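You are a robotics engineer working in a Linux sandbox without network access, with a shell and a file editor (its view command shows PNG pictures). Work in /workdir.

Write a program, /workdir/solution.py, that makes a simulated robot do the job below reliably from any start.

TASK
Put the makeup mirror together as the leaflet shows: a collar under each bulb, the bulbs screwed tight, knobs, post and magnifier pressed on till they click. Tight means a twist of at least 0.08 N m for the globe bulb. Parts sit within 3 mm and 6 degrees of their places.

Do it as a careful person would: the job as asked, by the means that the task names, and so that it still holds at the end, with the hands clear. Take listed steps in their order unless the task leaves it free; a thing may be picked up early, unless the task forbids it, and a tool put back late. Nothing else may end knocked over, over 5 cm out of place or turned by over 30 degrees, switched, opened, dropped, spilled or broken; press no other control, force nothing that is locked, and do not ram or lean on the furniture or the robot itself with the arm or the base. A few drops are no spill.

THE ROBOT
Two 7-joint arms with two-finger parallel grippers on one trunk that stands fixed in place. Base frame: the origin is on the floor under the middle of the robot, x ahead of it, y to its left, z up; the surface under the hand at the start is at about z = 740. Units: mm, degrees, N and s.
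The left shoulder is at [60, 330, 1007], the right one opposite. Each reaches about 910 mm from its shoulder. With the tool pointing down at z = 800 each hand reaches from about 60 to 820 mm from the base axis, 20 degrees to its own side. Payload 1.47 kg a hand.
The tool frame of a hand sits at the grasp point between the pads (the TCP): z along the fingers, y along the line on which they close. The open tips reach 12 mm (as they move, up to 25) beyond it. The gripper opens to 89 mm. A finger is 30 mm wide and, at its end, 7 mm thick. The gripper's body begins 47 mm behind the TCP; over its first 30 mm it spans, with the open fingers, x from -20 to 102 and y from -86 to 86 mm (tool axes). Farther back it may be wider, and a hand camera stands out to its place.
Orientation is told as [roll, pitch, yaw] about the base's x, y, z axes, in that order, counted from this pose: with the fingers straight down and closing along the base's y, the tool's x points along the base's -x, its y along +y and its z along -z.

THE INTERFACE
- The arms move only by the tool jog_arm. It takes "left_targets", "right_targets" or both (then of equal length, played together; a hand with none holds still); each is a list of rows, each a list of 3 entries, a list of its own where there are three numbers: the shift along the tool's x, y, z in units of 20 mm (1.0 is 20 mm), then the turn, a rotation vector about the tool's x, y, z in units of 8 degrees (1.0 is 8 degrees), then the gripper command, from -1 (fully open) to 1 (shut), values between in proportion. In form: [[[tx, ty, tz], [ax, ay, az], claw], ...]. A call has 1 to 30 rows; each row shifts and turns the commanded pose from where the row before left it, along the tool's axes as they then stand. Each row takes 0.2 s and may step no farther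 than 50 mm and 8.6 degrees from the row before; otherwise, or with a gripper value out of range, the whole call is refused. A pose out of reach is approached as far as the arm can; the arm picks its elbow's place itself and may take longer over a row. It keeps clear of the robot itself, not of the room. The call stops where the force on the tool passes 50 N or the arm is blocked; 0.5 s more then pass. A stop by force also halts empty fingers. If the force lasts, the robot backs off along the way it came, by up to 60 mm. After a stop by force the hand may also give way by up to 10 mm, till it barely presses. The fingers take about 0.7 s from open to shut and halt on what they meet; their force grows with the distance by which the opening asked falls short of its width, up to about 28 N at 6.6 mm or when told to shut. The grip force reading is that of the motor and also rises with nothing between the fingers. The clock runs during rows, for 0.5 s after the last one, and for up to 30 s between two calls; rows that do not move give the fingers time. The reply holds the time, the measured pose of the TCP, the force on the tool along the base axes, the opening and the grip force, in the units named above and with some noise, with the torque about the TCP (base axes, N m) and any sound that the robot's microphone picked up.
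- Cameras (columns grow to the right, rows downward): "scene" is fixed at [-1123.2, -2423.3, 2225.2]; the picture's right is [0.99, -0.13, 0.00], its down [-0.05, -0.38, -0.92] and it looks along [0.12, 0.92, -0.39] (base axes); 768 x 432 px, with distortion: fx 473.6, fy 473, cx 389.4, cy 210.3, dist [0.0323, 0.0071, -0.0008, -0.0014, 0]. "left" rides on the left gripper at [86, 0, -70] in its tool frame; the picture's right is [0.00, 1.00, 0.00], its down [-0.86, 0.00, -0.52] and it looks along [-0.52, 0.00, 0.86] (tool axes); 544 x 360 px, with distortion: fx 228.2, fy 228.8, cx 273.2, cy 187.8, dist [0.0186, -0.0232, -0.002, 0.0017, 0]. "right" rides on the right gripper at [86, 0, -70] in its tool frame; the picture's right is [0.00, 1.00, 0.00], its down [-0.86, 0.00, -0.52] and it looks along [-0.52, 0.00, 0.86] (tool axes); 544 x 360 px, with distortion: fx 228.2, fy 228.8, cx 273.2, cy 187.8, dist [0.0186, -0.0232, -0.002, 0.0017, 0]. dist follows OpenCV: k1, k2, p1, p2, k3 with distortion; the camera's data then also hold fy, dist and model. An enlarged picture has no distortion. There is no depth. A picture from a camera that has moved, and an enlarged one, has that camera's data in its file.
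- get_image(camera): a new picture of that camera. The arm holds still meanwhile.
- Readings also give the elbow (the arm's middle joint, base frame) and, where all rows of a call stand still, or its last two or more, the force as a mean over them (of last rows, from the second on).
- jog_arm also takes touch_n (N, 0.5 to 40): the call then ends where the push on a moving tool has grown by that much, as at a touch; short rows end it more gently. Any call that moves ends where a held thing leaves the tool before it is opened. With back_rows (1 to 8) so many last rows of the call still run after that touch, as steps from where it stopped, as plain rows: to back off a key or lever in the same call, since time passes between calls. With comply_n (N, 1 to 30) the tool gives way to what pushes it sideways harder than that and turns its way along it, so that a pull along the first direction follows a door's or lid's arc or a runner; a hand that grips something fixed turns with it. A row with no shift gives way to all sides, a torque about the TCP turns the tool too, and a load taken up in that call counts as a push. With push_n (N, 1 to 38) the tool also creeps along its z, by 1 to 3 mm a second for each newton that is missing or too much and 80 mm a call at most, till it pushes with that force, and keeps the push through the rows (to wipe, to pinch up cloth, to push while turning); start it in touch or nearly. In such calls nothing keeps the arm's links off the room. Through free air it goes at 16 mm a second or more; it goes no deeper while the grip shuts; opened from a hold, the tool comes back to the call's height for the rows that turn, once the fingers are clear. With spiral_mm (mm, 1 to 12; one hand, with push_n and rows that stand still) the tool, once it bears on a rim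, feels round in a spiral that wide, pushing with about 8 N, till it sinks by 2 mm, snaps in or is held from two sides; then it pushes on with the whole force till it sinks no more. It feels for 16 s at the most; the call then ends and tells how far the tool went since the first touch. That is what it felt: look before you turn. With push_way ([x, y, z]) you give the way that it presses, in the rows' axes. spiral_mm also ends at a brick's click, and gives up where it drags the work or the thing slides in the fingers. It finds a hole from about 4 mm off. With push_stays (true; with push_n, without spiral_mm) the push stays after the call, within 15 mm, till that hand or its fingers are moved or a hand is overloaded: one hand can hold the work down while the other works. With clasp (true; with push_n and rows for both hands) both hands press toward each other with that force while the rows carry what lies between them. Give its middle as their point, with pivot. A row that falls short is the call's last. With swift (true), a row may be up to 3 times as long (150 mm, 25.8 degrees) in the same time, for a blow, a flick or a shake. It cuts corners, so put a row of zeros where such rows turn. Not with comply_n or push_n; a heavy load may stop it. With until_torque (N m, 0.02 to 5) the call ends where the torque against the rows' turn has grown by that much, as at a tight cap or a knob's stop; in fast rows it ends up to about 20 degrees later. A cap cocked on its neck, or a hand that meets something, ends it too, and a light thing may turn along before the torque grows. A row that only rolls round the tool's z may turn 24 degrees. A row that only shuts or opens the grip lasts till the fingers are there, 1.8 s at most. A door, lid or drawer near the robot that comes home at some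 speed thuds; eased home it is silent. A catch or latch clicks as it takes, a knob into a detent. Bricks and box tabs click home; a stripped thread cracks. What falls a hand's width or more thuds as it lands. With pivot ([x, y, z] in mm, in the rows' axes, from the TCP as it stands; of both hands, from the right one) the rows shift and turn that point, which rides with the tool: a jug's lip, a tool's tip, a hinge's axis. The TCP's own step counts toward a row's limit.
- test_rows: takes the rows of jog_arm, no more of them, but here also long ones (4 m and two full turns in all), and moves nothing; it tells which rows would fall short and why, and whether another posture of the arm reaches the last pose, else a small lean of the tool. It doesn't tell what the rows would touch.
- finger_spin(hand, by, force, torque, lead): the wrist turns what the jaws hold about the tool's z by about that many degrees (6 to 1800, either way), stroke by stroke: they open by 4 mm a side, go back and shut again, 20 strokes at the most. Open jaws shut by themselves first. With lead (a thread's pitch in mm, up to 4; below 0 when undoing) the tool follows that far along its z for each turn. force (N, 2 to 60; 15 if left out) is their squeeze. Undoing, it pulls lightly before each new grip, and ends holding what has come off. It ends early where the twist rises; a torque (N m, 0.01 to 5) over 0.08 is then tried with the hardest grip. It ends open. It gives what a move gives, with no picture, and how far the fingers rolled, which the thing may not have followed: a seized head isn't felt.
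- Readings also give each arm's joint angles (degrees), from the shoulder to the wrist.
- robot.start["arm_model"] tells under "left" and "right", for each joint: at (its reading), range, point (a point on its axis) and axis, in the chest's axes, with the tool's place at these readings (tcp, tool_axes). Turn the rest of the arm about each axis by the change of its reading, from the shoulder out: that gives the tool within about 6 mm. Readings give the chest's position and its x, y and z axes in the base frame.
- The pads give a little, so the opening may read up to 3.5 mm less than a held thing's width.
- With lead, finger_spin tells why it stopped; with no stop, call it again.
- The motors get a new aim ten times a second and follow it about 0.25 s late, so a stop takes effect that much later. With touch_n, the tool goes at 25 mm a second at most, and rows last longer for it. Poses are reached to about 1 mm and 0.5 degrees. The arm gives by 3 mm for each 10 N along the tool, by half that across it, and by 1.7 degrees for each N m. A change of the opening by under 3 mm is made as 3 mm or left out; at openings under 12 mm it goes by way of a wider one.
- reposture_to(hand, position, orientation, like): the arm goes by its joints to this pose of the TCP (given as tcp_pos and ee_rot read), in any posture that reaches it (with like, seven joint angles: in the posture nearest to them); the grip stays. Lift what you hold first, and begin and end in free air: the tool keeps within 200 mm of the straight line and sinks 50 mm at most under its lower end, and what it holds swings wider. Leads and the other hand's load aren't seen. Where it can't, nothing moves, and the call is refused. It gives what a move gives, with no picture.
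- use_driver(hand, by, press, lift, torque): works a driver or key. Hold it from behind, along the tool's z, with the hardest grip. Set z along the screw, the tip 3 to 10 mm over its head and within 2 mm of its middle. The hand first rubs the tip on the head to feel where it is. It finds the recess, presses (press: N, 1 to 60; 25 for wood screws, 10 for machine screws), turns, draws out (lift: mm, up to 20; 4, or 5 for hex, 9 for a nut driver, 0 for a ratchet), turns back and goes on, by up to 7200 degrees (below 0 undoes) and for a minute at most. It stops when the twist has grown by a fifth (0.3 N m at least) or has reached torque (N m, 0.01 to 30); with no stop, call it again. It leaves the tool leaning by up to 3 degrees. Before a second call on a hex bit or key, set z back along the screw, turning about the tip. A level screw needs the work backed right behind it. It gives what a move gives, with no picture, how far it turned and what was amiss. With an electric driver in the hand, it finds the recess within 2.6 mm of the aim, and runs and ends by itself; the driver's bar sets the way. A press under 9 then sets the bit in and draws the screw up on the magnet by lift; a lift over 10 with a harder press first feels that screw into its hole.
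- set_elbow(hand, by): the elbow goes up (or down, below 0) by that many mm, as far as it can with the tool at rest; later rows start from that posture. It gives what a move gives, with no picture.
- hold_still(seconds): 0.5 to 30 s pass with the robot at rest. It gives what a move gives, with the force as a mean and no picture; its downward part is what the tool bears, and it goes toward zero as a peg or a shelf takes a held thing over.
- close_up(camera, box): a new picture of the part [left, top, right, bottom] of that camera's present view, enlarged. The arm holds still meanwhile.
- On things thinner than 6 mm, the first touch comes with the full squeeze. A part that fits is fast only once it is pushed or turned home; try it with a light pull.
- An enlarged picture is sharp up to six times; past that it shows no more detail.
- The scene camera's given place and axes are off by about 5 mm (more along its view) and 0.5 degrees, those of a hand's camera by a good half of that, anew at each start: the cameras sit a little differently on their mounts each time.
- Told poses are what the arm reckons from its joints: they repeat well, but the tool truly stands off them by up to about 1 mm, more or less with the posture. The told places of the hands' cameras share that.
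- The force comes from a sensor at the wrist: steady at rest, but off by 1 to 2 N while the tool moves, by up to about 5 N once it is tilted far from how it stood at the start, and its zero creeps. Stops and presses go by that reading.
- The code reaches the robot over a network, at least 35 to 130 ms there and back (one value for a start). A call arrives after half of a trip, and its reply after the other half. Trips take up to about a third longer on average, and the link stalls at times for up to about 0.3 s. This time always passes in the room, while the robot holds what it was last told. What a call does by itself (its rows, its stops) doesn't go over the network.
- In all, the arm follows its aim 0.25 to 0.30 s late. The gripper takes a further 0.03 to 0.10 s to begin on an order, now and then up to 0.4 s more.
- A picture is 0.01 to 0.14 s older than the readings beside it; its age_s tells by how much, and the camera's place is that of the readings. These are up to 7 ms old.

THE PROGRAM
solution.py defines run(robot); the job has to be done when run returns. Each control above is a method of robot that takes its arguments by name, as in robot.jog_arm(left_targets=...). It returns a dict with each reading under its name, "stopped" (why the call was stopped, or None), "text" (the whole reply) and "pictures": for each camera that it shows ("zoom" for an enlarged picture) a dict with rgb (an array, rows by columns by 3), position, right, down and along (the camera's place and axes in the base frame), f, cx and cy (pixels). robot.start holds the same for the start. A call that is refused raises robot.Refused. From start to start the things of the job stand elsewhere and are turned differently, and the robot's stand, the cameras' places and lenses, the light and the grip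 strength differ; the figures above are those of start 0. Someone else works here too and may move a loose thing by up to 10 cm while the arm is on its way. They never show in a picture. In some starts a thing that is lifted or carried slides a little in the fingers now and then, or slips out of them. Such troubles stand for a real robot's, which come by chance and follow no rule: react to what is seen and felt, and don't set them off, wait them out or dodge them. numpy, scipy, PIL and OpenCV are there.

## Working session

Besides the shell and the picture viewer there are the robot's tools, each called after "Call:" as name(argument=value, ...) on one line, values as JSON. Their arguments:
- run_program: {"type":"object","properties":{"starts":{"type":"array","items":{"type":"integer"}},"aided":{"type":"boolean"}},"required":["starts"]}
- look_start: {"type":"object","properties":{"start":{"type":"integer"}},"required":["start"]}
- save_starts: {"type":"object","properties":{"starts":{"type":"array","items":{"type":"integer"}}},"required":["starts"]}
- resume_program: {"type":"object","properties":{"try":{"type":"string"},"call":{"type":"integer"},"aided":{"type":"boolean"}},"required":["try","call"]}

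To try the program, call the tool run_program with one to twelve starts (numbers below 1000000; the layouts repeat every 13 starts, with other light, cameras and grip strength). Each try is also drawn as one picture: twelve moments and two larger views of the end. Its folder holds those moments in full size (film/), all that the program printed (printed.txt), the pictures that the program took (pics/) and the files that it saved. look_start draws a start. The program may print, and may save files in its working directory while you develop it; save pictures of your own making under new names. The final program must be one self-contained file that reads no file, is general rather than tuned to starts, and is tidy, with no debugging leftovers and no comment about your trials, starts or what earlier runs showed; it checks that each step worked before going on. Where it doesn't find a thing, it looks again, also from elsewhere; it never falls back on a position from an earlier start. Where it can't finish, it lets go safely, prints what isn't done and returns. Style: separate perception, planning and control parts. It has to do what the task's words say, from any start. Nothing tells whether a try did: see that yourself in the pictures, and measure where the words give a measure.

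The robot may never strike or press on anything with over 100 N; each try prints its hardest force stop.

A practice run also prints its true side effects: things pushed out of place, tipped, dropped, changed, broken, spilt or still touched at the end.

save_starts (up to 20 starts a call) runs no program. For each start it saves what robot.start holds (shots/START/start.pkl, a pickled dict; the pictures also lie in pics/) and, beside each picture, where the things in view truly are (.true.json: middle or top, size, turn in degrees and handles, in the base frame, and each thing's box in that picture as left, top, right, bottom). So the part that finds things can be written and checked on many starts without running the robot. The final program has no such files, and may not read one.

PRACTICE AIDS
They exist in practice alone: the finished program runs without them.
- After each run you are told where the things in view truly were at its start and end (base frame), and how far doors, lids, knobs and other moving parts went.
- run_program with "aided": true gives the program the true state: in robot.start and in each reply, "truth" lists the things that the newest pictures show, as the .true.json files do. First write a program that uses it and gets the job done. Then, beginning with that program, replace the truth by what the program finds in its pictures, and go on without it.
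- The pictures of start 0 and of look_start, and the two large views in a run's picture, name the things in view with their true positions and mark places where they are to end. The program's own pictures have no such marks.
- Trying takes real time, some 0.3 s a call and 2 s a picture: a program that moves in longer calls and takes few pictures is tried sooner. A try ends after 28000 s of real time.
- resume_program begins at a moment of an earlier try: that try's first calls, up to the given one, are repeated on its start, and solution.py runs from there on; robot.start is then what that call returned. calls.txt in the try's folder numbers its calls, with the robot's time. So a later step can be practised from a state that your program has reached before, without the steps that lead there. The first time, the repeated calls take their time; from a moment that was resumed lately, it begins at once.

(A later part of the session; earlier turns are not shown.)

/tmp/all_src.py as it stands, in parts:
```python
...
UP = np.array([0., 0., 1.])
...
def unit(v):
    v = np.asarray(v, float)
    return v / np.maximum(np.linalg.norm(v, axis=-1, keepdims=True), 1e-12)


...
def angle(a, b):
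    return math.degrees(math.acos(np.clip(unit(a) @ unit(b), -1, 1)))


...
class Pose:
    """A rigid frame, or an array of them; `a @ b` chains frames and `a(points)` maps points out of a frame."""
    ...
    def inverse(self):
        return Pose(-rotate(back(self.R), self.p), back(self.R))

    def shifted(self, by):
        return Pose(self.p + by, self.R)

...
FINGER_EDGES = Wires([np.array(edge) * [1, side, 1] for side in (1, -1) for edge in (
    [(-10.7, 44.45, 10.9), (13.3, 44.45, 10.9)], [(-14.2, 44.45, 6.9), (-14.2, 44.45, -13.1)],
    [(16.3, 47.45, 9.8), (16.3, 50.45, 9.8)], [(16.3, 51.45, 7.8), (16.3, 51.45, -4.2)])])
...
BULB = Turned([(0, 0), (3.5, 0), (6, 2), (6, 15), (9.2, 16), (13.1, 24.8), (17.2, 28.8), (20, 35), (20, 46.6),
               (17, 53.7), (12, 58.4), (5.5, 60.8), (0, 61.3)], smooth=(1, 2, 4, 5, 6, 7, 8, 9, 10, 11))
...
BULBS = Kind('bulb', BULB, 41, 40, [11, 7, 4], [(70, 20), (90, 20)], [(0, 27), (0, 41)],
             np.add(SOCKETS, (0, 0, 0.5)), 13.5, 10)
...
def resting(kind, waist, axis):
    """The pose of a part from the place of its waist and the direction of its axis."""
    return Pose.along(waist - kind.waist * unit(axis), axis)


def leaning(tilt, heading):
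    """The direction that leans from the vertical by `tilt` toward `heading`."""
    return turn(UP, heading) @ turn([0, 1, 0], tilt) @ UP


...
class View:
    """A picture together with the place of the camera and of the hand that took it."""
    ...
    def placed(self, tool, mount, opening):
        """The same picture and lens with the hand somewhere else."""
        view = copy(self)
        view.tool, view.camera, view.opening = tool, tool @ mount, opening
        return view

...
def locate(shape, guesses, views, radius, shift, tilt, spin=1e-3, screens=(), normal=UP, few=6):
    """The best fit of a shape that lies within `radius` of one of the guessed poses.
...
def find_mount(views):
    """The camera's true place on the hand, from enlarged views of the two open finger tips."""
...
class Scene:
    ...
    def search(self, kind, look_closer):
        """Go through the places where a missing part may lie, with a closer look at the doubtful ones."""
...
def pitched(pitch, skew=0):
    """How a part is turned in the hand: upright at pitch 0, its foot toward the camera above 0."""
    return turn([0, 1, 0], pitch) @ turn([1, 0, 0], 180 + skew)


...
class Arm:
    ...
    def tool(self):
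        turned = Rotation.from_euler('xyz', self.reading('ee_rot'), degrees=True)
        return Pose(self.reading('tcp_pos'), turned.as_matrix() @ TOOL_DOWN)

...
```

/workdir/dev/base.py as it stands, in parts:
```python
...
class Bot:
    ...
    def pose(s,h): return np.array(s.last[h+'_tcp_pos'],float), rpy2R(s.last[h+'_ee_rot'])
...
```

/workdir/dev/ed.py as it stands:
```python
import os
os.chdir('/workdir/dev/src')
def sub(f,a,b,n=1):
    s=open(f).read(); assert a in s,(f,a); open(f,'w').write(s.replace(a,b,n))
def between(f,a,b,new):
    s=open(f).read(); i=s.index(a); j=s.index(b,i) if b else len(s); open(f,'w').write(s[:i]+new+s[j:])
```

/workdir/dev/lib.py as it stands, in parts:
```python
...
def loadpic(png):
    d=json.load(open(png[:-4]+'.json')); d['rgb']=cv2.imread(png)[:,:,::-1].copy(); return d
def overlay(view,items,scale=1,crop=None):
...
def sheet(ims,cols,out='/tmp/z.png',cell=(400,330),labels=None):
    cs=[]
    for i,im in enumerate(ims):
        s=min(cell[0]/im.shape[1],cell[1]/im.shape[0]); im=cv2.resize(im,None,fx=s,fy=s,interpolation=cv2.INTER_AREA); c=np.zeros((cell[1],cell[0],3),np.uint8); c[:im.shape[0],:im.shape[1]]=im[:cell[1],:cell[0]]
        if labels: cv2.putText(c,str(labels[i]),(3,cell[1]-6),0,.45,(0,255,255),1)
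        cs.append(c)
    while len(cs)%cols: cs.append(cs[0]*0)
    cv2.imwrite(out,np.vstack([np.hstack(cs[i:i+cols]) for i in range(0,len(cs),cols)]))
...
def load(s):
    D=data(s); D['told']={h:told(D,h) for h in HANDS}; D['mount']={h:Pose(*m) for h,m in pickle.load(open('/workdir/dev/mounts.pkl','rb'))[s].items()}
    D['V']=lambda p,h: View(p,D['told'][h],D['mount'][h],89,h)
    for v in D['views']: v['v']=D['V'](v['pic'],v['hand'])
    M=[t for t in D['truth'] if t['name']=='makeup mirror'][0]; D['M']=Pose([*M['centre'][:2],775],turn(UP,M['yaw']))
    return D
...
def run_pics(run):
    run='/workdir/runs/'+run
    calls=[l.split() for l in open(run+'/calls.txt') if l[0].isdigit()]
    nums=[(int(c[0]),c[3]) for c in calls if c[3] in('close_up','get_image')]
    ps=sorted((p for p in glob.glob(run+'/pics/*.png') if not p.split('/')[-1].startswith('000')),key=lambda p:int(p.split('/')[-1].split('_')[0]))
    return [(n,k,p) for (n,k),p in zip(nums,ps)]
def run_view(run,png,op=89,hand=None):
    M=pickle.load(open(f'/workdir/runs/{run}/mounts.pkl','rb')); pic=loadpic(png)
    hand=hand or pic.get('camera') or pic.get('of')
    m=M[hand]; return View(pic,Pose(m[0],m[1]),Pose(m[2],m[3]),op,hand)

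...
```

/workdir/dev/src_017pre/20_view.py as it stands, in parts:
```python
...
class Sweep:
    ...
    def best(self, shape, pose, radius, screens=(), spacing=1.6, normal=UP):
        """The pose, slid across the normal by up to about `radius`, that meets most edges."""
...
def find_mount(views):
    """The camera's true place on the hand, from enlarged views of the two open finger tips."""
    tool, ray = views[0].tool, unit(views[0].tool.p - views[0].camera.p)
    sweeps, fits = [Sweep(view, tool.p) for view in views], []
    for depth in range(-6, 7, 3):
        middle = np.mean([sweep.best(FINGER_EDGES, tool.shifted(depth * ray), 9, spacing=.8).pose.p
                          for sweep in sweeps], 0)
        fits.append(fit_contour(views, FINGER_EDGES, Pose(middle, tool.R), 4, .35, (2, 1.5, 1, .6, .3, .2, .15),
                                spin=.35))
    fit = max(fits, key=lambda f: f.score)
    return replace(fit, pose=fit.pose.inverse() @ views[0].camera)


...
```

```bash
cd /workdir; for r in runs/01[3-8]_*; do [ -f $r/log.txt ] && echo $r $(grep -h "calibrate" $r/log.txt | sed 's/.*calibrate//') $(grep -h true_mount $r/log.txt | sed 's/.*)\] \[ *[-0-9.]* *[-0-9.]*//; s/\].*/ |/'); done; cat > /tmp/c1.py <<'E'
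exec(open('/workdir/dev/lib.py').read())
run=sys.argv[1]
M=pickle.load(open(f'/workdir/runs/{run}/mounts.pkl','rb')); zs=[p for n,k,p in run_pics(run) if k=='close_up'][:4]; ims=[]
for h,ps in ('right',zs[:2]),('left',zs[2:]):
    told=Pose(*M[h][:2]); vs=[View(loadpic(p),told,told,89,h) for p in ps]; f=find_mount(vs); print(h,told.p,f.pose.p,f.score,f.points)
    for p in ps:
        v=View(loadpic(p),told,f.pose,89,h); ims.append(overlay(v,[(FINGER_EDGES,v.tool)]))
sheet(ims,2,cell=(544,362))
E
python3 /tmp/c1.py 018_start71
```

```text
runs/013_start3 right 0.99 [ 83.84 1.27 -68.49] left 0.97 [ 87.93 2.22 -70.44]
runs/014_start39 right 0.99 [ 85.36 -0.68 -70.19] left 0.97 [ 86.94 -2.74 -73.84] 0.16 -0.14 | 0.92 -0.3 |
runs/014_start40 right 0.99 [ 85.5 -0.84 -68. ] left 0.96 [ 85.97 -2.61 -70.93] 0.45 -0.66 | 1.13 -0.63 |
runs/014_start41 right 0.98 [ 84.03 0.25 -70.53] left 0.96 [ 89.19 -0.63 -72.88] 0.15 0.09 | 0.49 -0.02 |
runs/014_start43 right 0.97 [ 85.66 -1.04 -70.31] left 0.98 [ 84.51 -1.77 -66.44] 1.1 0.87 | 0.68 0.17 |
runs/014_start44 right 0.98 [ 84.24 0.05 -65.2 ] left 0.98 [ 89.34 -0.77 -70.66] -0.36 0.51 | 0.9 -0.19 |
runs/014_start45 right 0.98 [ 86.67 -0.4 -72.06] left 0.99 [ 84.65 1.28 -72.07] 0.53 0.21 | 1.23 -0.34 |
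runs/014_start46 right 0.99 [ 85.21 0.15 -66.28] left 0.99 [ 89.15 1.47 -73.92] 0.99 0.01 | 0.39 -0.4 |
runs/014_start47 right 0.99 [ 82.78 -0.01 -65.02] left 0.99 [ 83.97 -0.35 -63.42] 0.19 0.15 | 0.9 0.43 |
runs/014_start48 right 0.99 [ 87.99 3.61 -71.92] left 0.98 [ 89.2 -0.76 -74.05] -1.32 0.27 | 1.14 -0.07 |
runs/014_start49 right 0.94 [ 89.28 -0.01 -68.95] left 0.98 [ 86.15 -0.57 -69.1 ] -0.44 0.16 | 0.03 -0.3 |
runs/014_start50 right 0.99 [ 86.75 -0.78 -71.52] left 0.97 [ 88.33 2.55 -69.35] -0.27 0.32 | 0.98 0.18 |
runs/014_start51 right 0.99 [ 90.93 2.98 -70.19] left 0.99 [ 85.56 2.95 -63.89] 0.54 -0.45 | 0.78 -0.63 |
runs/015_start52 right 0.99 [ 86.24 -3.46 -67.53] left 0.98 [ 83.05 2.26 -70.37] 0.41 -0.38 | 0.69 -0.39 |
runs/015_start53 right 0.99 [ 84.06 -3.89 -69.85] left 0.99 [ 87.6 -0.17 -73.69] 1.13 0.29 | 1.36 0.1 |
runs/015_start55 right 0.99 [ 86.17 0.2 -68.44] left 0.99 [ 88.91 3. -71.72] 0.35 0.35 | 0.98 -0.34 |
runs/015_start56 right 0.99 [ 86.23 2.03 -68.51] left 0.94 [ 89.02 1.1 -69.59] 0.29 0.09 | 0.85 0.01 |
runs/015_start57 right 0.99 [ 88.54 -0.78 -70.94] left 0.98 [ 90.04 0.19 -74.95] 0.47 -0.09 | 0.59 -0.27 |
runs/015_start58 right 0.97 [ 85.24 1.31 -68.14] left 0.99 [ 83.05 -1.53 -68.82] 1.04 0.13 | 1.22 -0.23 |
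runs/015_start59 right 0.96 [ 87.26 0.93 -72.5 ] left 0.96 [ 87.66 -1.37 -69.86] 0.58 -0.21 | 0.61 0.52 |
runs/015_start60 right 0.99 [ 86.1 3.2 -69.31] left 0.98 [ 87.78 3.44 -71.29] 0.08 0.25 | -0.27 -0.4 |
runs/015_start61 right 0.99 [ 81.32 1.32 -65.27] left 0.98 [ 83.17 -0.14 -67.36] 0.05 0.09 | 1.02 0.11 |
runs/015_start62 right 0.94 [ 83.43 -2.46 -68.71] left 0.99 [ 85.29 -1.74 -69.69] -0.36 0.32 | 1.48 -0.6 |
runs/015_start63 right 0.99 [ 88.09 -0.57 -68.98] left 0.99 [ 86.11 0. -70.65] 0.42 0.34 | 0.19 0.22 |
runs/015_start64 right 0.98 [ 84.09 -2.67 -64.77] left 0.99 [ 83.77 -1.19 -67.37] 0.78 0.53 | 1.33 -0.19 |
runs/016_start57 right 0.99 [ 88.54 -0.78 -70.94] left 0.98 [ 90.05 0.19 -74.97] 0.73 -0.1 | 0.79 -0.37 |
runs/018_start68 right 0.97 [ 87.06 3.95 -71.29] left 0.97 [ 83.27 0.85 -64.43] -0.05 -0.67 | -0.81 0.01 |
runs/018_start69 right 0.98 [ 88.01 1.22 -73.53] left 0.99 [ 87.19 2. -76.23] 0.63 0.42 | 1.21 -0.22 |
runs/018_start70 right 0.98 [ 88.79 -1.45 -74.24] left 0.99 [ 81.21 -2.65 -68.33] 0.73 0.24 | 1.11 -0.32 |
runs/018_start71 right 0.96 [ 92.76 -0.28 -75.22] left 0.67 [ 87.96 -2.72 -60.88] 6.3 -0.03 | -0.24 -0.13 |
runs/018_start72 right 0.99 [ 83. 1.44 -68.23] left 0.99 [ 86.69 -1.28 -72.48] 0.88 0.64 | 1.76 0.15 |
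runs/018_start73 right 1.00 [ 90.09 1.01 -70.52] left 0.99 [ 84.87 -1.65 -71.16] -0.09 -0.33 | 0.32 -0.82 |
runs/018_start76 right 0.99 [ 89.8 -1.02 -71.19] left 0.99 [ 87.67 -1.47 -70.84] 0.65 -0.38 | 0.02 -0.07 |
runs/018_start77 right 0.99 [ 86.57 -0.61 -72.14] left 0.99 [ 87.87 -0.14 -69.72] 0.88 0.7 | 2.4 0.19 |
right [ 86.5   -0.32 -69.2 ] [ 92.76  -0.28 -75.22] 0.9646266637525112 121
left [ 86.6   0.7 -70.8] [ 87.96  -2.72 -60.88] 0.6714747496594716 95
```

View /tmp/z.png

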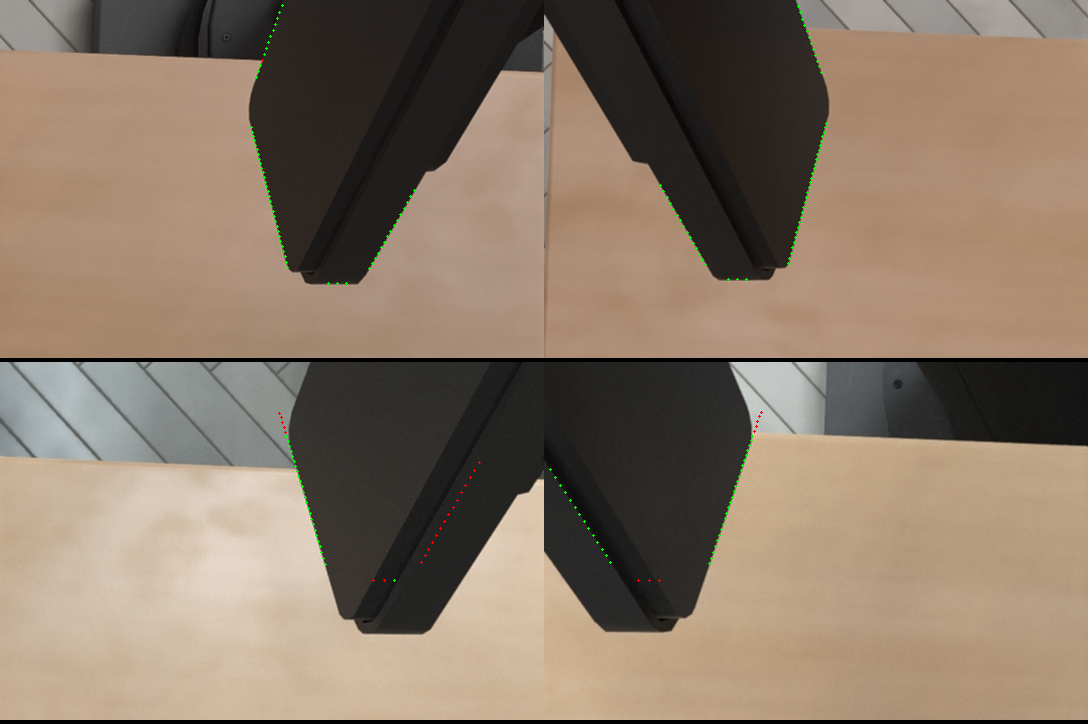

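```bash
cd /workdir/dev/src; cat > /tmp/e2.py <<'E'
exec(open('/workdir/dev/ed.py').read())
sub('20_view.py',"for depth in range(-6, 7, 3):\n        middle = np.mean([sweep.best(FINGER_EDGES, tool.shifted(depth * ray), 9,","for depth in range(-18, 19, 2):\n        middle = np.mean([sweep.best(FINGER_EDGES, tool.shifted(depth * ray), 14,")
sub('20_view.py',"Pose(middle, tool.R), 4, .35,","Pose(middle, tool.R), 4, .35,")
E
python3 /tmp/e2.py; cd /workdir; python3 /tmp/c1.py 018_start71
```

```text
right [ 86.5   -0.32 -69.2 ] [ 92.77  -0.28 -75.22] 0.9648141524158467 121
left [ 86.6   0.7 -70.8] [ 81.38  -2.87 -60.91] 0.9841096748188313 99
```

View /tmp/z.png

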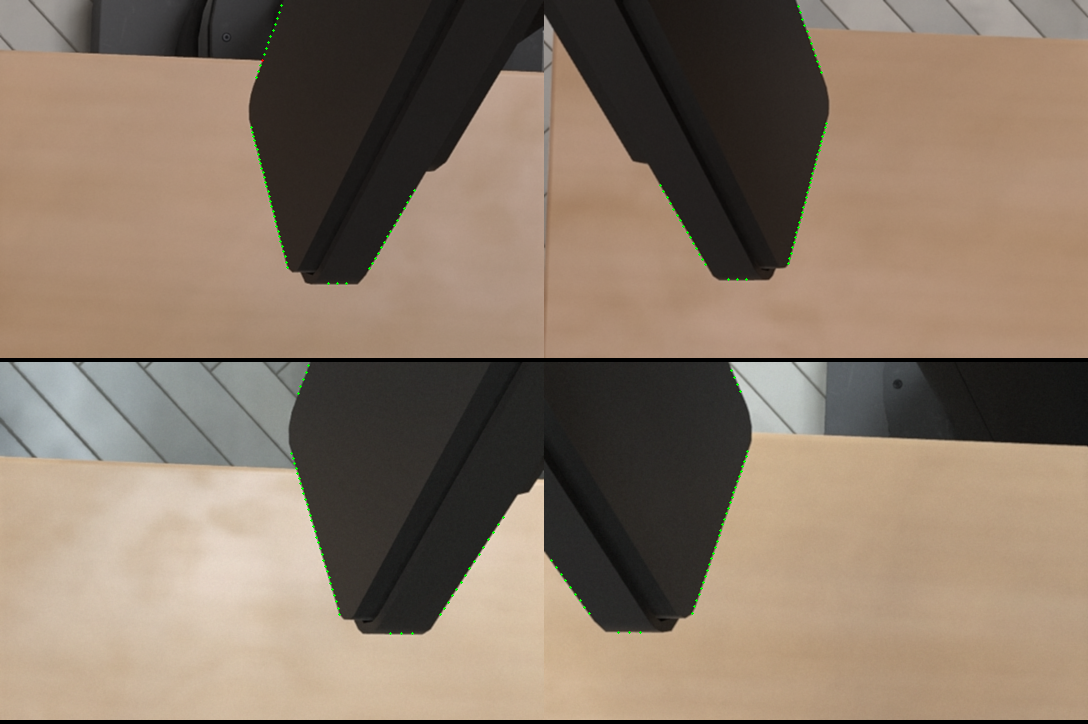

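```bash
cd /workdir; grep -n "== call\|TROUBLE" runs/018_start77/log.txt | sed -n 14,24p; sed -n 236,300p runs/018_start77/log.txt | sed 's/np.float64//g' | cut -c1-150; sed -n 378,450p runs/018_start77/log.txt | grep -v "travel\|stroke\|tighten" | sed 's/np.float64//g' | cut -c1-150
```

```text
176:[1050] == call 318 knob [  62. -102.    0.] secure
183:[1092] == call 327 post [  0. -96. -10.] bring
194:[1163] == call 349 post [  0. -96. -10.] secure
202:[1209] == call 359 magnifier [  0. -96.  16.] bring
215:[1276] == call 381 magnifier [  0. -96.  16.] secure
222:[1315] == call 390 bulb [-120.   -82.     0.5] bring
234:[1397] == call 415 bulb [-120.   -82.     0.5] secure
259:[1766] == call 474 bulb [-120.     0.     0.5] bring
380:[2626] TROUBLE it does not go into its seat
383:[2676] == call 683 bulb [-120.    82.     0.5] survey
403:[2766] == call 725 bulb [-120.    82.     0.5] bring
[1405]   travel left 0 [ 270.  260. 1080.] err 0.24 0.29 [  2. -52.   9. 138.   7.  93.   8.]
[1413]   travel right 0 [ 696.23 -117.49  882.49] err 0.32 1.54 [ 20.  46.  -2.  64.   1.  70. -72.]
[1416]   inspect bulb 0.83 1.00 [ 0.01  0.03 10.48] 1.19
[1450]   stroke 164.90 10.48 [-4.  -0.7  1.3] [-7.3 -3.3  3.2] [-0.1  -0.04  0.01] 39.60 False
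[1498]   stroke 165.30 9.34 [-0.5 -0.3  0.1] [-3.6 -2.8  1. ] [ 0.25 -0.1   0.01] 39.10 False
[1544]   stroke 165.10 8.19 [-2.2 -0.1  0.4] [-6.8 -2.2  0.3] [ 0.17 -0.17  0.02] 39.60 False
[1592]   stroke 165.00 7.04 [-0.9  0.   0.3] [-3.9 -2.1  3.3] [ 0.   -0.26  0.02] 39.60 False
[1632]   stroke 165.10 5.89 [-1.1 -0.1  0.3] [-4.2 -2.1  3. ] [ 0.24 -0.39  0.03] 39.10 False
[1677]   stroke 164.60 4.75 [-3.5 -0.3  1.2] [-7.5 -2.2  4.3] [ 0.18 -0.1   0.02] 39.60 False
[1714]   stroke 77.90 3.61 [-0.6  0.1  0.5] [ 0.1 -0.2  0.7] [-0.01 -0.09 -0.12] 39.60 True
[1717]   tighten 0.11 [-0.1 -0.4  0.6]
[1721]   tighten 0.12 [-0.2 -0.3  0.5]
[1725]   tighten 0.12 [-0.2 -0.2  0.3]
[1730]   tighten 0.13 [-0.3  0.1  0.2]
[1733]   tighten 0.14 [-0.3  0.1  0.3]
[1737]   tighten 0.14 [-0.2  0.   0.2]
[1741]   tighten 0.14 [-0.5  0.5  0.3]
[1745]   tighten 0.14 [-0.5  0.2  0.3]
[1749]   tighten 0.15 [-0.4  0.2  0.1]
[1752]   tighten 0.15 [-0.2  0.1  0.1]
[1756]   tighten 0.15 [-0.4 -0.1  0.4]
[1760]   tighten 0.25 [-0.1 -0.3  0.2]
[1766]   inspect bulb 0.77 0.94 [-0.01  0.08  0.92] 0.97
[1766] == call 474 bulb [-120.     0.     0.5] bring
[1769]  plan left 3.69 final [554.4  153.89 769.02] 74.53 tilt 24.53 50.15 grip [-5.    0.   17.15] open 54.00
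[1778]   travel right 0 [ 270. -300. 1080.] err 0.35 0.22 [  8. -53.   0. 139.   0.  94.   8.]
[1786]   travel left 1 [555.26 156.31 841.7 ] err 0.36 3.94 [  43.   27.  -37.  109.   46.   63. -128.]
[1787]   take 0.67 1.00 [-2.7   0.4   0.04] 3.08 [553.75 153.49 769.11]
[1800]   shut 39.10 [-0.16  0.05 -0.29] [ 0.1  0.2 -0.1]
[1814]   travel left 1 [ 666.15 -198.38  877.11] err 0.46 0.41 [ 55.  57. -13.  62. -47.  35. -96.]
[1815]   grip bulb 0.65 [-0.3  -0.56  0.01] 1.01 loose 0.65 [-0.3  -0.56  0.01] 1.01 
[1820]   sight [(1.0), (1.0), (1.0)] 0.70 [ 1.52 -0.18  1.03] own 0.78 [ 0.   -0.04  0.02] [ 684.15 -198.99  775.01]
[1832]   aim [0. 0. 0.] err [ 0.03  0.   -0.93]
[1837]   felt 13.37 [ 0.26  0.19 13.37]
[1845]   push 7 [ 668.  -198.8  835.7] [  0.3 -51.7  -0.2] F [-0.5  1.6  6. ] idle [ 0.   0.2 -0.5]
[1845]   pushed 13.27 [ 1.49 -0.2  13.29]
[1861]   aim [0.9 0.  0. ] err [-0.48 -0.83 -0.6 ]
[1867]   felt 13.39 [ 0.55  0.16 13.4 ]
[1874]   push 7 [ 668.1 -199.6  835.7] [  0.7 -51.8  -0.3] F [-0.6  2.1  6.2] idle [ 0.1  0.2 -0.8]
[1874]   pushed 13.30 [ 1.68 -0.73 13.32]
[1888]   aim [0.  0.9 0. ] err [-0.59 -0.72 -0.1 ]
[1893]   felt 13.23 [ 0.52  0.26 13.23]
[1902]   push 7 [ 667.6 -198.4  835.6] [  0.  -51.8  -0.3] F [-1.1  1.8  5.9] idle [-0.1  0.5 -0.8]
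[1902]   pushed 13.21 [ 1.17 -0.06 13.22]
[1920]   aim [-0.9  0.   0. ] err [-0.8   0.65  0.03]
[1924]   felt 13.94 [-1.17 -0.04 13.93]
[1932]   push 7 [ 666.2 -199.2  836. ] [  0.7 -51.9  -0.7] F [-0.2  1.1  5.6] idle [-0.2  0.2 -0.8]
[1932]   pushed 13.65 [-0.14 -0.46 13.65]
[1945]   aim [-0.  -0.9  0. ] err [-0.82 -0.12 -0.42]
[1951]   felt 13.47 [-0.54 -1.03 13.47]
[1959]   push 7 [ 667.  -200.   835.7] [  0.3 -51.8  -0.3] F [-0.3 -0.1  5.3] idle [-0.1  0.3 -0.9]
[1959]   pushed 13.31 [ 0.57 -1.43 13.32]
[1971]   travel left 0 [ 666.15 -198.38  877.11] err 0.28 1.36 [ 55.  57. -13.  62. -47.  35. -96.]
[1973]   grip bulb 0.63 [-0.1  -0.15 -0.02] 0.26 loose 0.63 [-0.1  -0.15 -0.02] 0.26 
[1978]   sight [(1.0), (1.0), (1.0)] 0.71 [-0.22  0.03  1.19] own 0.78 [-0.03 -0.04  0.01] [ 683.9  -199.    775.17]
[1993]   aim [0. 0. 0.] err [-0.24  0.41 -0.02]
[1999]   felt 13.71 [-0.63  0.16 13.71]
[2007]   push 7 [ 666.7 -199.2  836. ] [  0.9 -51.6  -0.3] F [-0.5  1.9  6.6] idle [-0.2  0.2 -0.7]
[2007]   pushed 13.49 [ 0.41 -0.33 13.5 ]
[2022]   aim [0.85 0.85 0.  ] err [-0.09  0.79  0.16]
[2029]   felt 13.28 [ 1.26  0.75 13.29]
[2038]   push 7 [ 667.7 -198.7  835.4] [  1.2 -52.2  -0.6] F [-1.   2.1  6.5] idle [-0.1  0.1 -0.8]
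[2038]   pushed 13.06 [ 1.91  0.3  13.09]
[2052]   aim [-0.85  0.85  0.  ] err [-0.46 -0.16 -0.  ]
[2057]   felt 13.74 [-1.01  0.4  13.73]
[2618]   push 7 [ 666.8 -197.4  835.6] [  1.  -52.2  -0.8] F [-0.8  1.8  6.5] idle [-0.1  0.  -0.9]
[2618]   pushed 13.40 [ 0.91  1.59 13.4 ]
[2626] TROUBLE it does not go into its seat
[2633]   REFUSED 4 [637.7   32.77 918.98] [ 54.2  54.1 -11.5  62.3 -50.1  38.6 -96.8] [ 34.78  31.45  -0.02  86.45 -30.75  57.31  24.  ]
[2676] == call 683 bulb [-120.    82.     0.5] survey
[2760] find_mirror 0.6223448 0.53 [ 564.61 -179.83  773.61]
[2762] holder [(0.62, 765, array([ 525., -396.])), (0.21, 426, array([836.,  21.])), (0.18, 899, array([777., 157.])), (0.26, 426, array([833., 140.])
[2762] forget bulb [461.14 213.88 745.05] 0.24
[2766] cand bulb [485. 180.] 5 0.56 [465.32 216.63 759.99] 90.15
[2766] survey: mirror [ 564.61 -179.83  773.61] missing {}
[2766] == call 725 bulb [-120.    82.     0.5] bring
[2768]  plan right 3.66 final [483.98 180.13 759.88] 90.15 tilt 40.15 49.88 grip [ 0.    0.   13.15] open 54.00
[2798]   take 0.80 1.00 [-1.61 -0.78  0.  ] 1.03 [483.02 179.68 759.76]
[2809]   shut 39.60 [-0.72 -0.27 -0.99] [-0.1  0.3  0.4]
[2829]   grip bulb 0.64 [0.01 0.23 0.3 ] 0.94 loose 0.64 [0.01 0.23 0.3 ] 0.94 
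[2834]   sight [(1.0), (1.0), (1.0)] 0.68 [ 0.04  0.53 -0.92] own 0.79 [ 0.08  0.07 -0.01] [ 669.58 -279.87  774.12]
[2845]   aim [0. 0. 0.] err [ 0.26 -0.24  0.46]
[2852]   felt 9.36 [-0.32 -0.07  9.36]
[2859]   inspect bulb 0.73 0.91 [-0.04 -0.14  8.79] 0.35
[2859] == call 750 bulb [-120.    82.     0.5] secure
[2859]  screw plan right 0.74 165 0.53
[2870]   inspect bulb 0.78 1.00 [-0.02 -0.13  8.52] 0.85
[3203]   inspect bulb 0.69 0.96 [ 0.01  0.06 -0.45] 1.23
[3203] == call 802 bulb [120.  -82.    0.5] bring
[3207]  plan left 5.81 STAGE [740.44 169.43 767.89] 91.50 tilt 1.50 20.00 grip [ 5.    0.   13.15] open 54.00
[3227]   take 0.78 1.00 [ 0.61 -0.04  0.02] 1.73 [740.07 169.06 768.61]
[3237]   shut 39.10 [-0.23  0.02  0.59] [-0.6  0.1  0.1]
[3250]   grip bulb 0.62 [-0.11 -0.64 -0.14] 0.78 loose 0.62 [-0.11 -0.64 -0.14] 0.78 
[3270] == call 819 bulb [120.  -82.    0.5] bring
[3274]  plan left 2.11 final [459.91  99.77 760.41] 70.09 tilt 40.09 29.49 grip [ 0.    0.   13.15] open 54.00
[3287]   take 0.78 1.00 [-0.12 -0.39 -0.46] 0.53 [459.95  99.4  760.29]
```

```bash
cd /workdir; grep -h "cand.*bulb" runs/018_start77/log.txt | head -8; cat > /tmp/c2.py <<'E'
exec(open('/workdir/dev/lib.py').read())
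run='018_start77'; ps=[(n,p) for n,k,p in run_pics(run) if 474<n<500]; print(ps)
v=run_view(run,ps[0][1],54,'left'); ims=[]; lab=[]
for tilt in 60,70,75,80,90,100:
    f=locate(BULB,[resting(BULBS,np.array([553.75,153.5,769]),leaning(tilt,h)) for h in range(55,80,5)],[v],5,(3,3,.3),1); print(tilt,f.score,f.points,angle(f.pose.axis,UP))
    if tilt in (75,90): ims.append(overlay(v,[(BULB,f.pose)])); lab.append(tilt)
v=run_view(run,ps[1][1],39,'left'); v=v.placed(Pose(),v.tool.inverse()@v.camera,39)
for pitch in 40,50,55,60,65,70,75,80:
    g=Pose([-5,0,13.15],pitched(pitch))@Pose([0,0,-41]); f=locate(BULB,[g],[v],3,(2,1,2),.5,normal=unit(v.camera.p)); print(pitch,f.score,f.points,f.pose([0,0,41]),angle(f.pose.axis,-UP))
    if pitch in (50,65): ims.append(overlay(v,[(BULB,f.pose)])); lab.append(pitch)
sheet(ims,2,cell=(544,362),labels=lab)
E
python3 /tmp/c2.py
```

```text
[ 210] cand bulb [777.5  22.5] 4 0.66 [774.37  21.02 751.02] 2.30
[ 214] cand bulb [740. 170.] 5 0.61 [753.47 130.57 768.97] 91.50
[ 216] cand bulb [555. 155.] 5 0.64 [541.24 116.63 758.09] 74.53
[ 219] cand bulb [822.5 -17.5] 2 0.62 [860.76 -12.78 768.98] 91.87
[ 222] cand bulb [630. 170.] 5 0.63 [595.27 190.82 768.99] 89.50
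[ 224] cand bulb [845. 105.] 3 0.52 [815.   132.45 754.97] 70.59
[2766] cand bulb [485. 180.] 5 0.56 [465.32 216.63 759.99] 90.15
[(480, '/workdir/runs/018_start77/pics/527_zoom.png'), (489, '/workdir/runs/018_start77/pics/536_zoom.png'), (490, '/workdir/runs/018_start77/pics/537_zoom.png'), (491, '/workdir/runs/018_start77/pics/538_zoom.png'), (492, '/workdir/runs/018_start77/pics/539_zoom.png')]
60 0.610980348265621 187 59.9873257008862
70 0.6405090129175748 182 69.8087930354384
75 0.6784476717533006 179 74.94593214622913
80 0.6728585729838931 173 80.00948972602305
90 0.6888687343927052 189 90.40936938949987
100 0.6533621888634293 201 99.98923183339002
40 0.4354067131627239 153 [-3.19  0.21 15.78] 40.01574245664873
50 0.4462362086856867 155 [-3.21  0.14 13.99] 50.0182492749226
55 0.5081868514627268 148 [-3.86  0.16 15.  ] 55.0027338727778
60 0.5129749909205008 159 [-4.43 -0.06 15.04] 60.05982713996366
65 0.5991558411966633 159 [-4.23  0.07 15.16] 65.03744641606706
70 0.5887874934841365 169 [-4.19  0.14 15.28] 70.04423953572991
75 0.6277892847159576 173 [-4.4   0.18 16.92] 75.0944918185221
80 0.5413969215886905 160 [-3.45  0.3  16.4 ] 79.96632230345011
```

View /tmp/z.png

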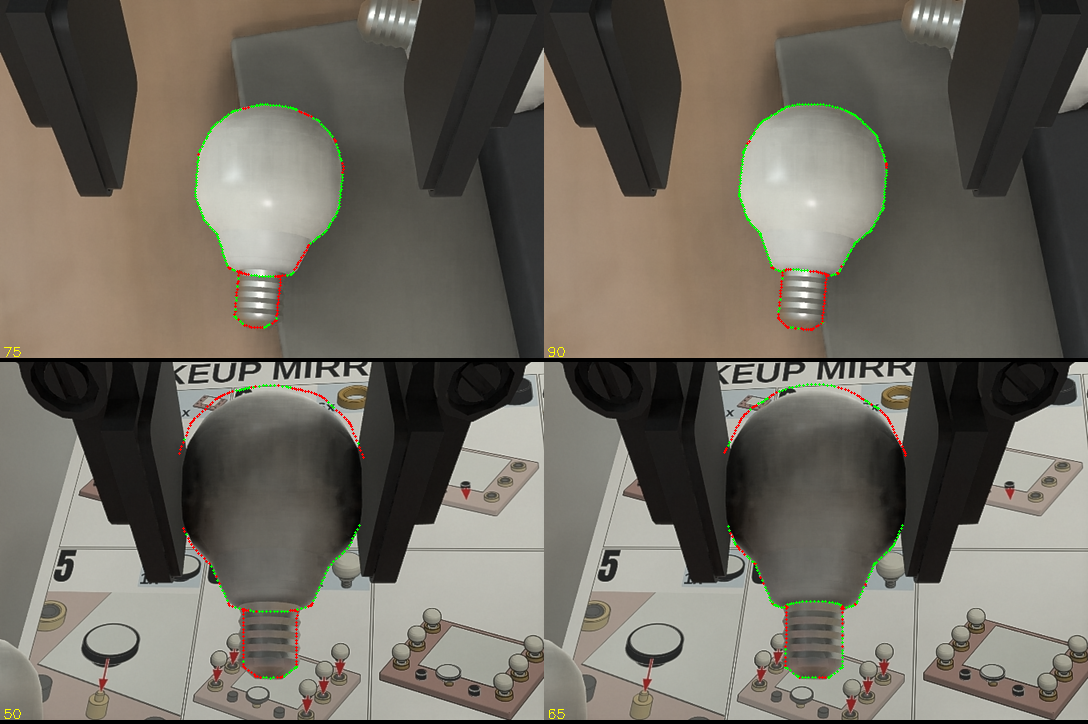

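```bash
cd /workdir; sed -i 's/Pose(\[-5,0,13.15\]/Pose([-5,0,18]/; s/for pitch in 40,50/for pitch in 40,45,50/' /tmp/c2.py; python3 /tmp/c2.py | tail -9; cat dev/src/22_survey.py | sed -n 1,146p
```

```text
40 0.5574295822560895 155 [-5.52 -0.21 17.21] 40.00602228117794
45 0.5674225432012855 154 [-5.75 -0.19 17.4 ] 45.02153338530795
50 0.6073149905490256 153 [-5.69 -0.15 17.45] 50.01877738115174
55 0.6349398729751586 147 [-5.36 -0.03 17.51] 55.00543618075722
60 0.5824923205363958 157 [-5.48 -0.04 17.78] 60.00775360585755
65 0.6496698388978392 163 [-6.19 -0.03 18.19] 65.1148423183674
70 0.6404951971467147 171 [-5.62  0.01 17.8 ] 70.01378717051433
75 0.630391418048083 174 [-4.94  0.08 17.33] 74.969381509955
80 0.5437141148283403 161 [-4.67  0.21 17.21] 79.95830862842189
ROOM = (-50, -880), (1020, 800)     # the corners of what is mapped


class Grid:
    """Square cells over the robot's surroundings; rows run along x, columns along y."""

    def __init__(self, cell, low, high):
        self.cell, self.low = cell, np.array(low, np.float32)
        self.shape = tuple(round(size / cell) for size in high - self.low)

    @cached_property
    def xy(self):
        return np.stack(np.indices(self.shape), -1).astype(np.float32) * self.cell + self.low

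    def at(self, z):
        return np.dstack([self.xy, np.broadcast_to(z, self.shape)])

    def index(self, points):
        cells = np.clip(np.round((points[..., :2] - self.low) / self.cell), 0, np.array(self.shape) - 1).astype(int)
        return cells[..., 0], cells[..., 1]

    def disc(self, radius):
        reach = int(radius / self.cell)
        return (np.hypot(*np.ogrid[-reach:reach + 1, -reach:reach + 1]) <= radius / self.cell + 0.2).astype(np.uint8)

    def opened(self, mask, radius):
        return cv2.morphologyEx(mask.astype(np.uint8), cv2.MORPH_OPEN, self.disc(radius)) > 0

    def match(self, signal, pattern, size, headings, z):
        """The pose at which a pattern (a function of points in its own frame) agrees best with the signal."""
        reach = int(size / 2 / self.cell)
        offsets = np.dstack([*np.mgrid[-reach:reach + 1, -reach:reach + 1] * self.cell, np.zeros((2 * reach + 1,) * 2)])
        best = Fit(None, -np.inf)
        for heading in headings:
            kernel = pattern(offsets @ turn(UP, heading)).astype(np.float32)
            scores = cv2.filter2D(signal.astype(np.float32), -1, kernel / np.abs(kernel).sum(),
                                  borderType=cv2.BORDER_CONSTANT)
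            if scores.max() > best.score:
                best = Fit(Pose([*self.xy.reshape(-1, 2)[scores.argmax()], z], turn(UP, heading)), scores.max())
        return best


def patch_pattern(box, rim, hole=None):
    """+1 on a box (but for its hole) and -1 on a rim round it."""
    def pattern(points):
        inside = box.covers(points) & np.logical_not(hole and hole.covers(points))
        return np.where(inside, 1, -1) * box.covers(points, rim)
    return pattern


class Survey:
    """Wide views of the table, sorted by colour."""
    grid = Grid(2.5, (180, -880), (1020, 800))

    def __init__(self, views):
        self.views = views
        self.colours = {}
        for hand in HANDS:
            own = [v for v in views if v.hand == hand]
            if own:
                self.colours.update(zip(own, self.sort_colours(np.array([v.rgb for v in own], np.float32))))

    @staticmethod
    def sort_colours(pictures):
        """Masks of wood, pink, gold and dark for the pictures of one camera, measured against its own grey.

        Grey is the least red of the colours that fill much of the pictures.
        """
        r, g, b = np.moveaxis(np.log(ndimage.gaussian_filter(pictures, (0, 1, 1, 0)) + 8), -1, 0)
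        red, yellow = r - g, g - b
        lit = (g > np.median(g) - 0.4) & (np.maximum(r, b) < 5.55)
        neutral = lit & (np.digitize(red, np.percentile(red[lit], [10, 30])) == 1)
        for _ in range(6):
            red, yellow = red - red[neutral].mean(), yellow - yellow[neutral].mean()
            neutral = lit & (np.hypot(red, yellow) < 0.07)
        dark = np.clip(2 * (np.median(g[neutral]) - g) - 0.6, 0, 1)
        masks = dict(wood=(red > 0.05) & (yellow > 0.3 * red) & (yellow < 0.3) & (dark < 1),
                     pink=(red > 0.06) & (yellow < 0.15 * red) & (dark < 0.5),
                     gold=(yellow > 0.3) & (red > -0.02), dark=dark * (yellow < 0.1))
        return [{name: mask[i].astype(np.float32) for name, mask in masks.items()} for i in range(len(pictures))]

    def share(self, colour, z):
        """For each cell at height z: the share of the views on it that show this colour; NaN if there is none."""
        points = self.grid.at(z)
        total, count = np.zeros((2, *self.grid.shape))
        for view in self.views:
            pixels = view.project(points)
            seen = view.open_at(pixels)
            total += seen * sample(self.colours[view][colour], pixels)
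            count += seen
        return total / np.where(count > 0, count, np.nan)

    def find(self, colour, box, z, headings, rim, hole=None, where=True, sign=1):
        """The pose of a flat thing of one colour (with sign -1: of any other colour)."""
        signal = np.nan_to_num(sign * (2 * self.share(colour, z) * where - 1))
        size = np.linalg.norm((box.high - box.low)[:2] + 2 * rim)
        return self.grid.match(signal, patch_pattern(box, rim, hole), size, headings, z)

    def roundness(self, z, radius, where, ball):
        """For the cells at height z: how well the views show the outline of a ball, or a level disc, there."""
        centres = self.grid.at(z)[where]
        total, count = np.zeros((2, len(centres)))
        a = np.linspace(0, 2 * np.pi, 16, endpoint=False)[:, None]
        for view in self.views:
            seen = view.open_at(view.project(centres))
            middle = centres[seen, None]
            facing = unit(middle - view.camera.p) if ball else UP
            side = unit(np.cross(facing, [1., 0., 0.]))
            pixels = view.project(middle + radius * (np.cos(a) * side + np.sin(a) * np.cross(facing, side)))
            total[seen] += saturate(view.edge_strength(pixels, unit(pixels - view.project(middle)))).mean(1)
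            count[seen] += 1
        result = np.zeros(self.grid.shape)
        result[where] = total / (count + 0.3)
        return result

    def blobs(self, colour, z, radius, where):
        """For the cells at height z: how much more of a colour lies within the radius than just beyond it."""
        share = np.nan_to_num(self.share(colour, z) * where).astype(np.float32)
        inner, outer = (cv2.filter2D(share, -1, d / d.sum()) for d in map(self.grid.disc, (radius, radius + 8)))
        return (inner - 0.7 * outer) * where

    def peaks(self, scores, least, most):
        """The places of the best local maxima, best first."""
        top = (scores == ndimage.maximum_filter(scores, footprint=self.grid.disc(18))) & (scores > least)
        return self.grid.xy[top][np.argsort(-scores[top])[:most]]

    def candidates(self, kind, floor, where):
        """Where parts of this kind may lie, the likeliest place first."""
        if kind is BULBS:
            scores = np.max([self.roundness(floor + h, 20, where, True) for h in (20, 27, 41)], 0)
        elif kind is MAGNIFIERS:
            scores = np.max([self.roundness(floor + h, 24.5, where, False) for h in (20, 25)], 0)
        elif kind is KNOBS:
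            scores = self.roundness(floor + 16, 11.5, where, False) + self.blobs('dark', floor + 12, 12, where)
        else:
            scores = np.max([self.blobs('gold', floor + h, kind.width / 2, where) for _, h in kind.rests], 0)
        return self.peaks(scores, 0.05, len(kind.seats) + 8)

    def showing(self, point):
        """The views that show a point, the steepest first."""
        around = point + 22 * np.array([(0, 0, 0), (1, 0, 0), (-1, 0, 0), (0, 1, 0), (0, -1, 0)])
        shown = {view: view.open_at(view.project(around)).sum() for view in self.views}
        return sorted((view for view in self.views if shown[view] > 1),
                      key=lambda view: angle(view.camera.p - point, UP) - 20 * shown[view])
```

View /tmp/z.png

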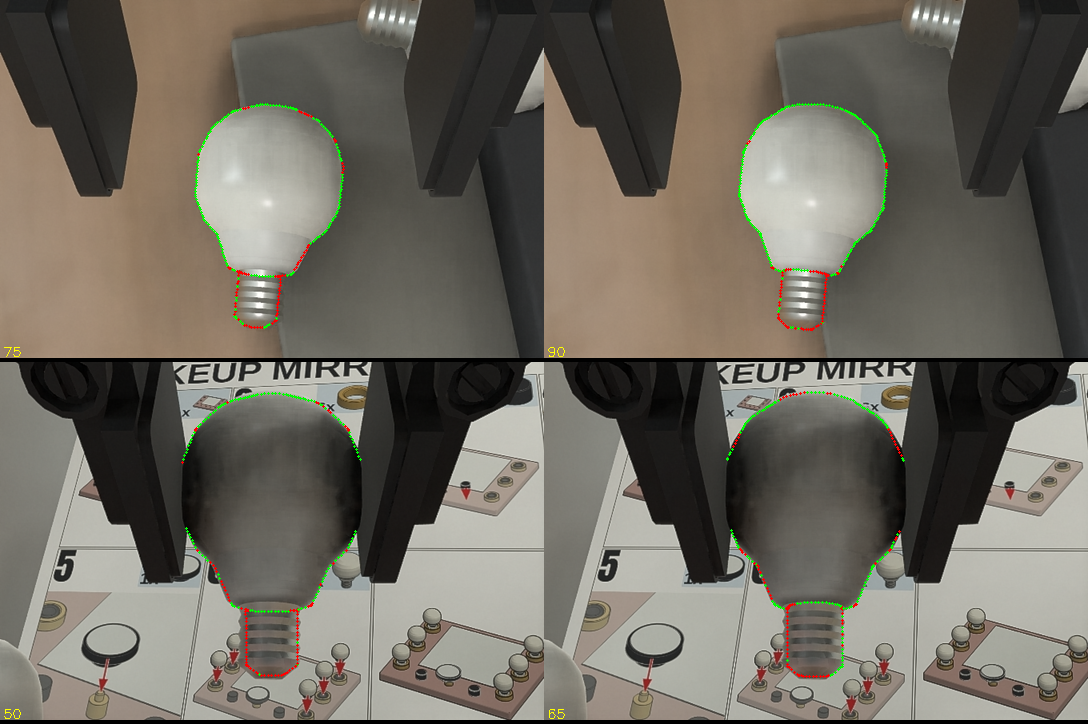

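```bash
cd /workdir; python3 - <<'E'
import glob,re,collections
C=collections.Counter(); H=collections.defaultdict(list)
for f in sorted(glob.glob('runs/01[4-8]_*/log.txt')):
    kind=None;n=0;last=None
    for l in open(f):
        if '== call' in l or 'TROUBLE' in l:
            if n: C[kind,n]+=1; H[kind].append(last)
            n=0
            if '== call' in l: kind=l.split('== call')[1].split()[1]
        if ' aim ' in l: n+=1
        m=re.search(r'(felt|pushed) ([-0-9.]+)',l)
        if m: last=float(m[2])
print(sorted(C.items()))
import numpy as np
for k,v in H.items(): print(k,np.percentile(v,[0,5,25,50,75,95,100]).round(1))
print(sorted(H['bulb'])[-20:])
E
grep -h "felt" runs/018_start77/log.txt | awk '{print $4}' | sort -n | tail -26 | tr '\n' ' '
```

```text
[(('bulb', 1), 119), (('bulb', 5), 1), (('bulb', 25), 1), (('collar', 1), 172), (('collar', 6), 1), (('knob', 1), 43), (('knob', 2), 2), (('knob', 3), 2), (('knob', 4), 7), (('magnifier', 1), 22), (('post', 1), 22)]
collar [-1.  -0.5 -0.1  0.2  0.5  1.2  4.6]
knob [-0.3  0.2  1.   1.7  2.3  3.   3.4]
post [0.7 0.8 1.4 1.6 2.2 2.8 4.5]
magnifier [1.7 1.8 2.3 2.5 2.8 3.  3.2]
bulb [ 7.2  8.1  8.5  8.8  9.2 10.1 13.4]
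[9.58, 9.58, 9.59, 9.62, 9.64, 9.71, 9.74, 9.78, 9.8, 9.82, 9.89, 9.95, 10.0, 10.07, 10.34, 10.61, 10.92, 10.97, 11.28, 13.4]
[ [ [ [ [-0.06 [-0.09 [-0.16 [-0.32 [-0.32 [-0.34 [-0.46 [-0.54 [-0.63 [-1.01 [-1.17 [-1.29 [-1.91 [-2.13 [-2.68 [0.1 0.37 0.76 0.87 1.24 3.58 11.41 
```

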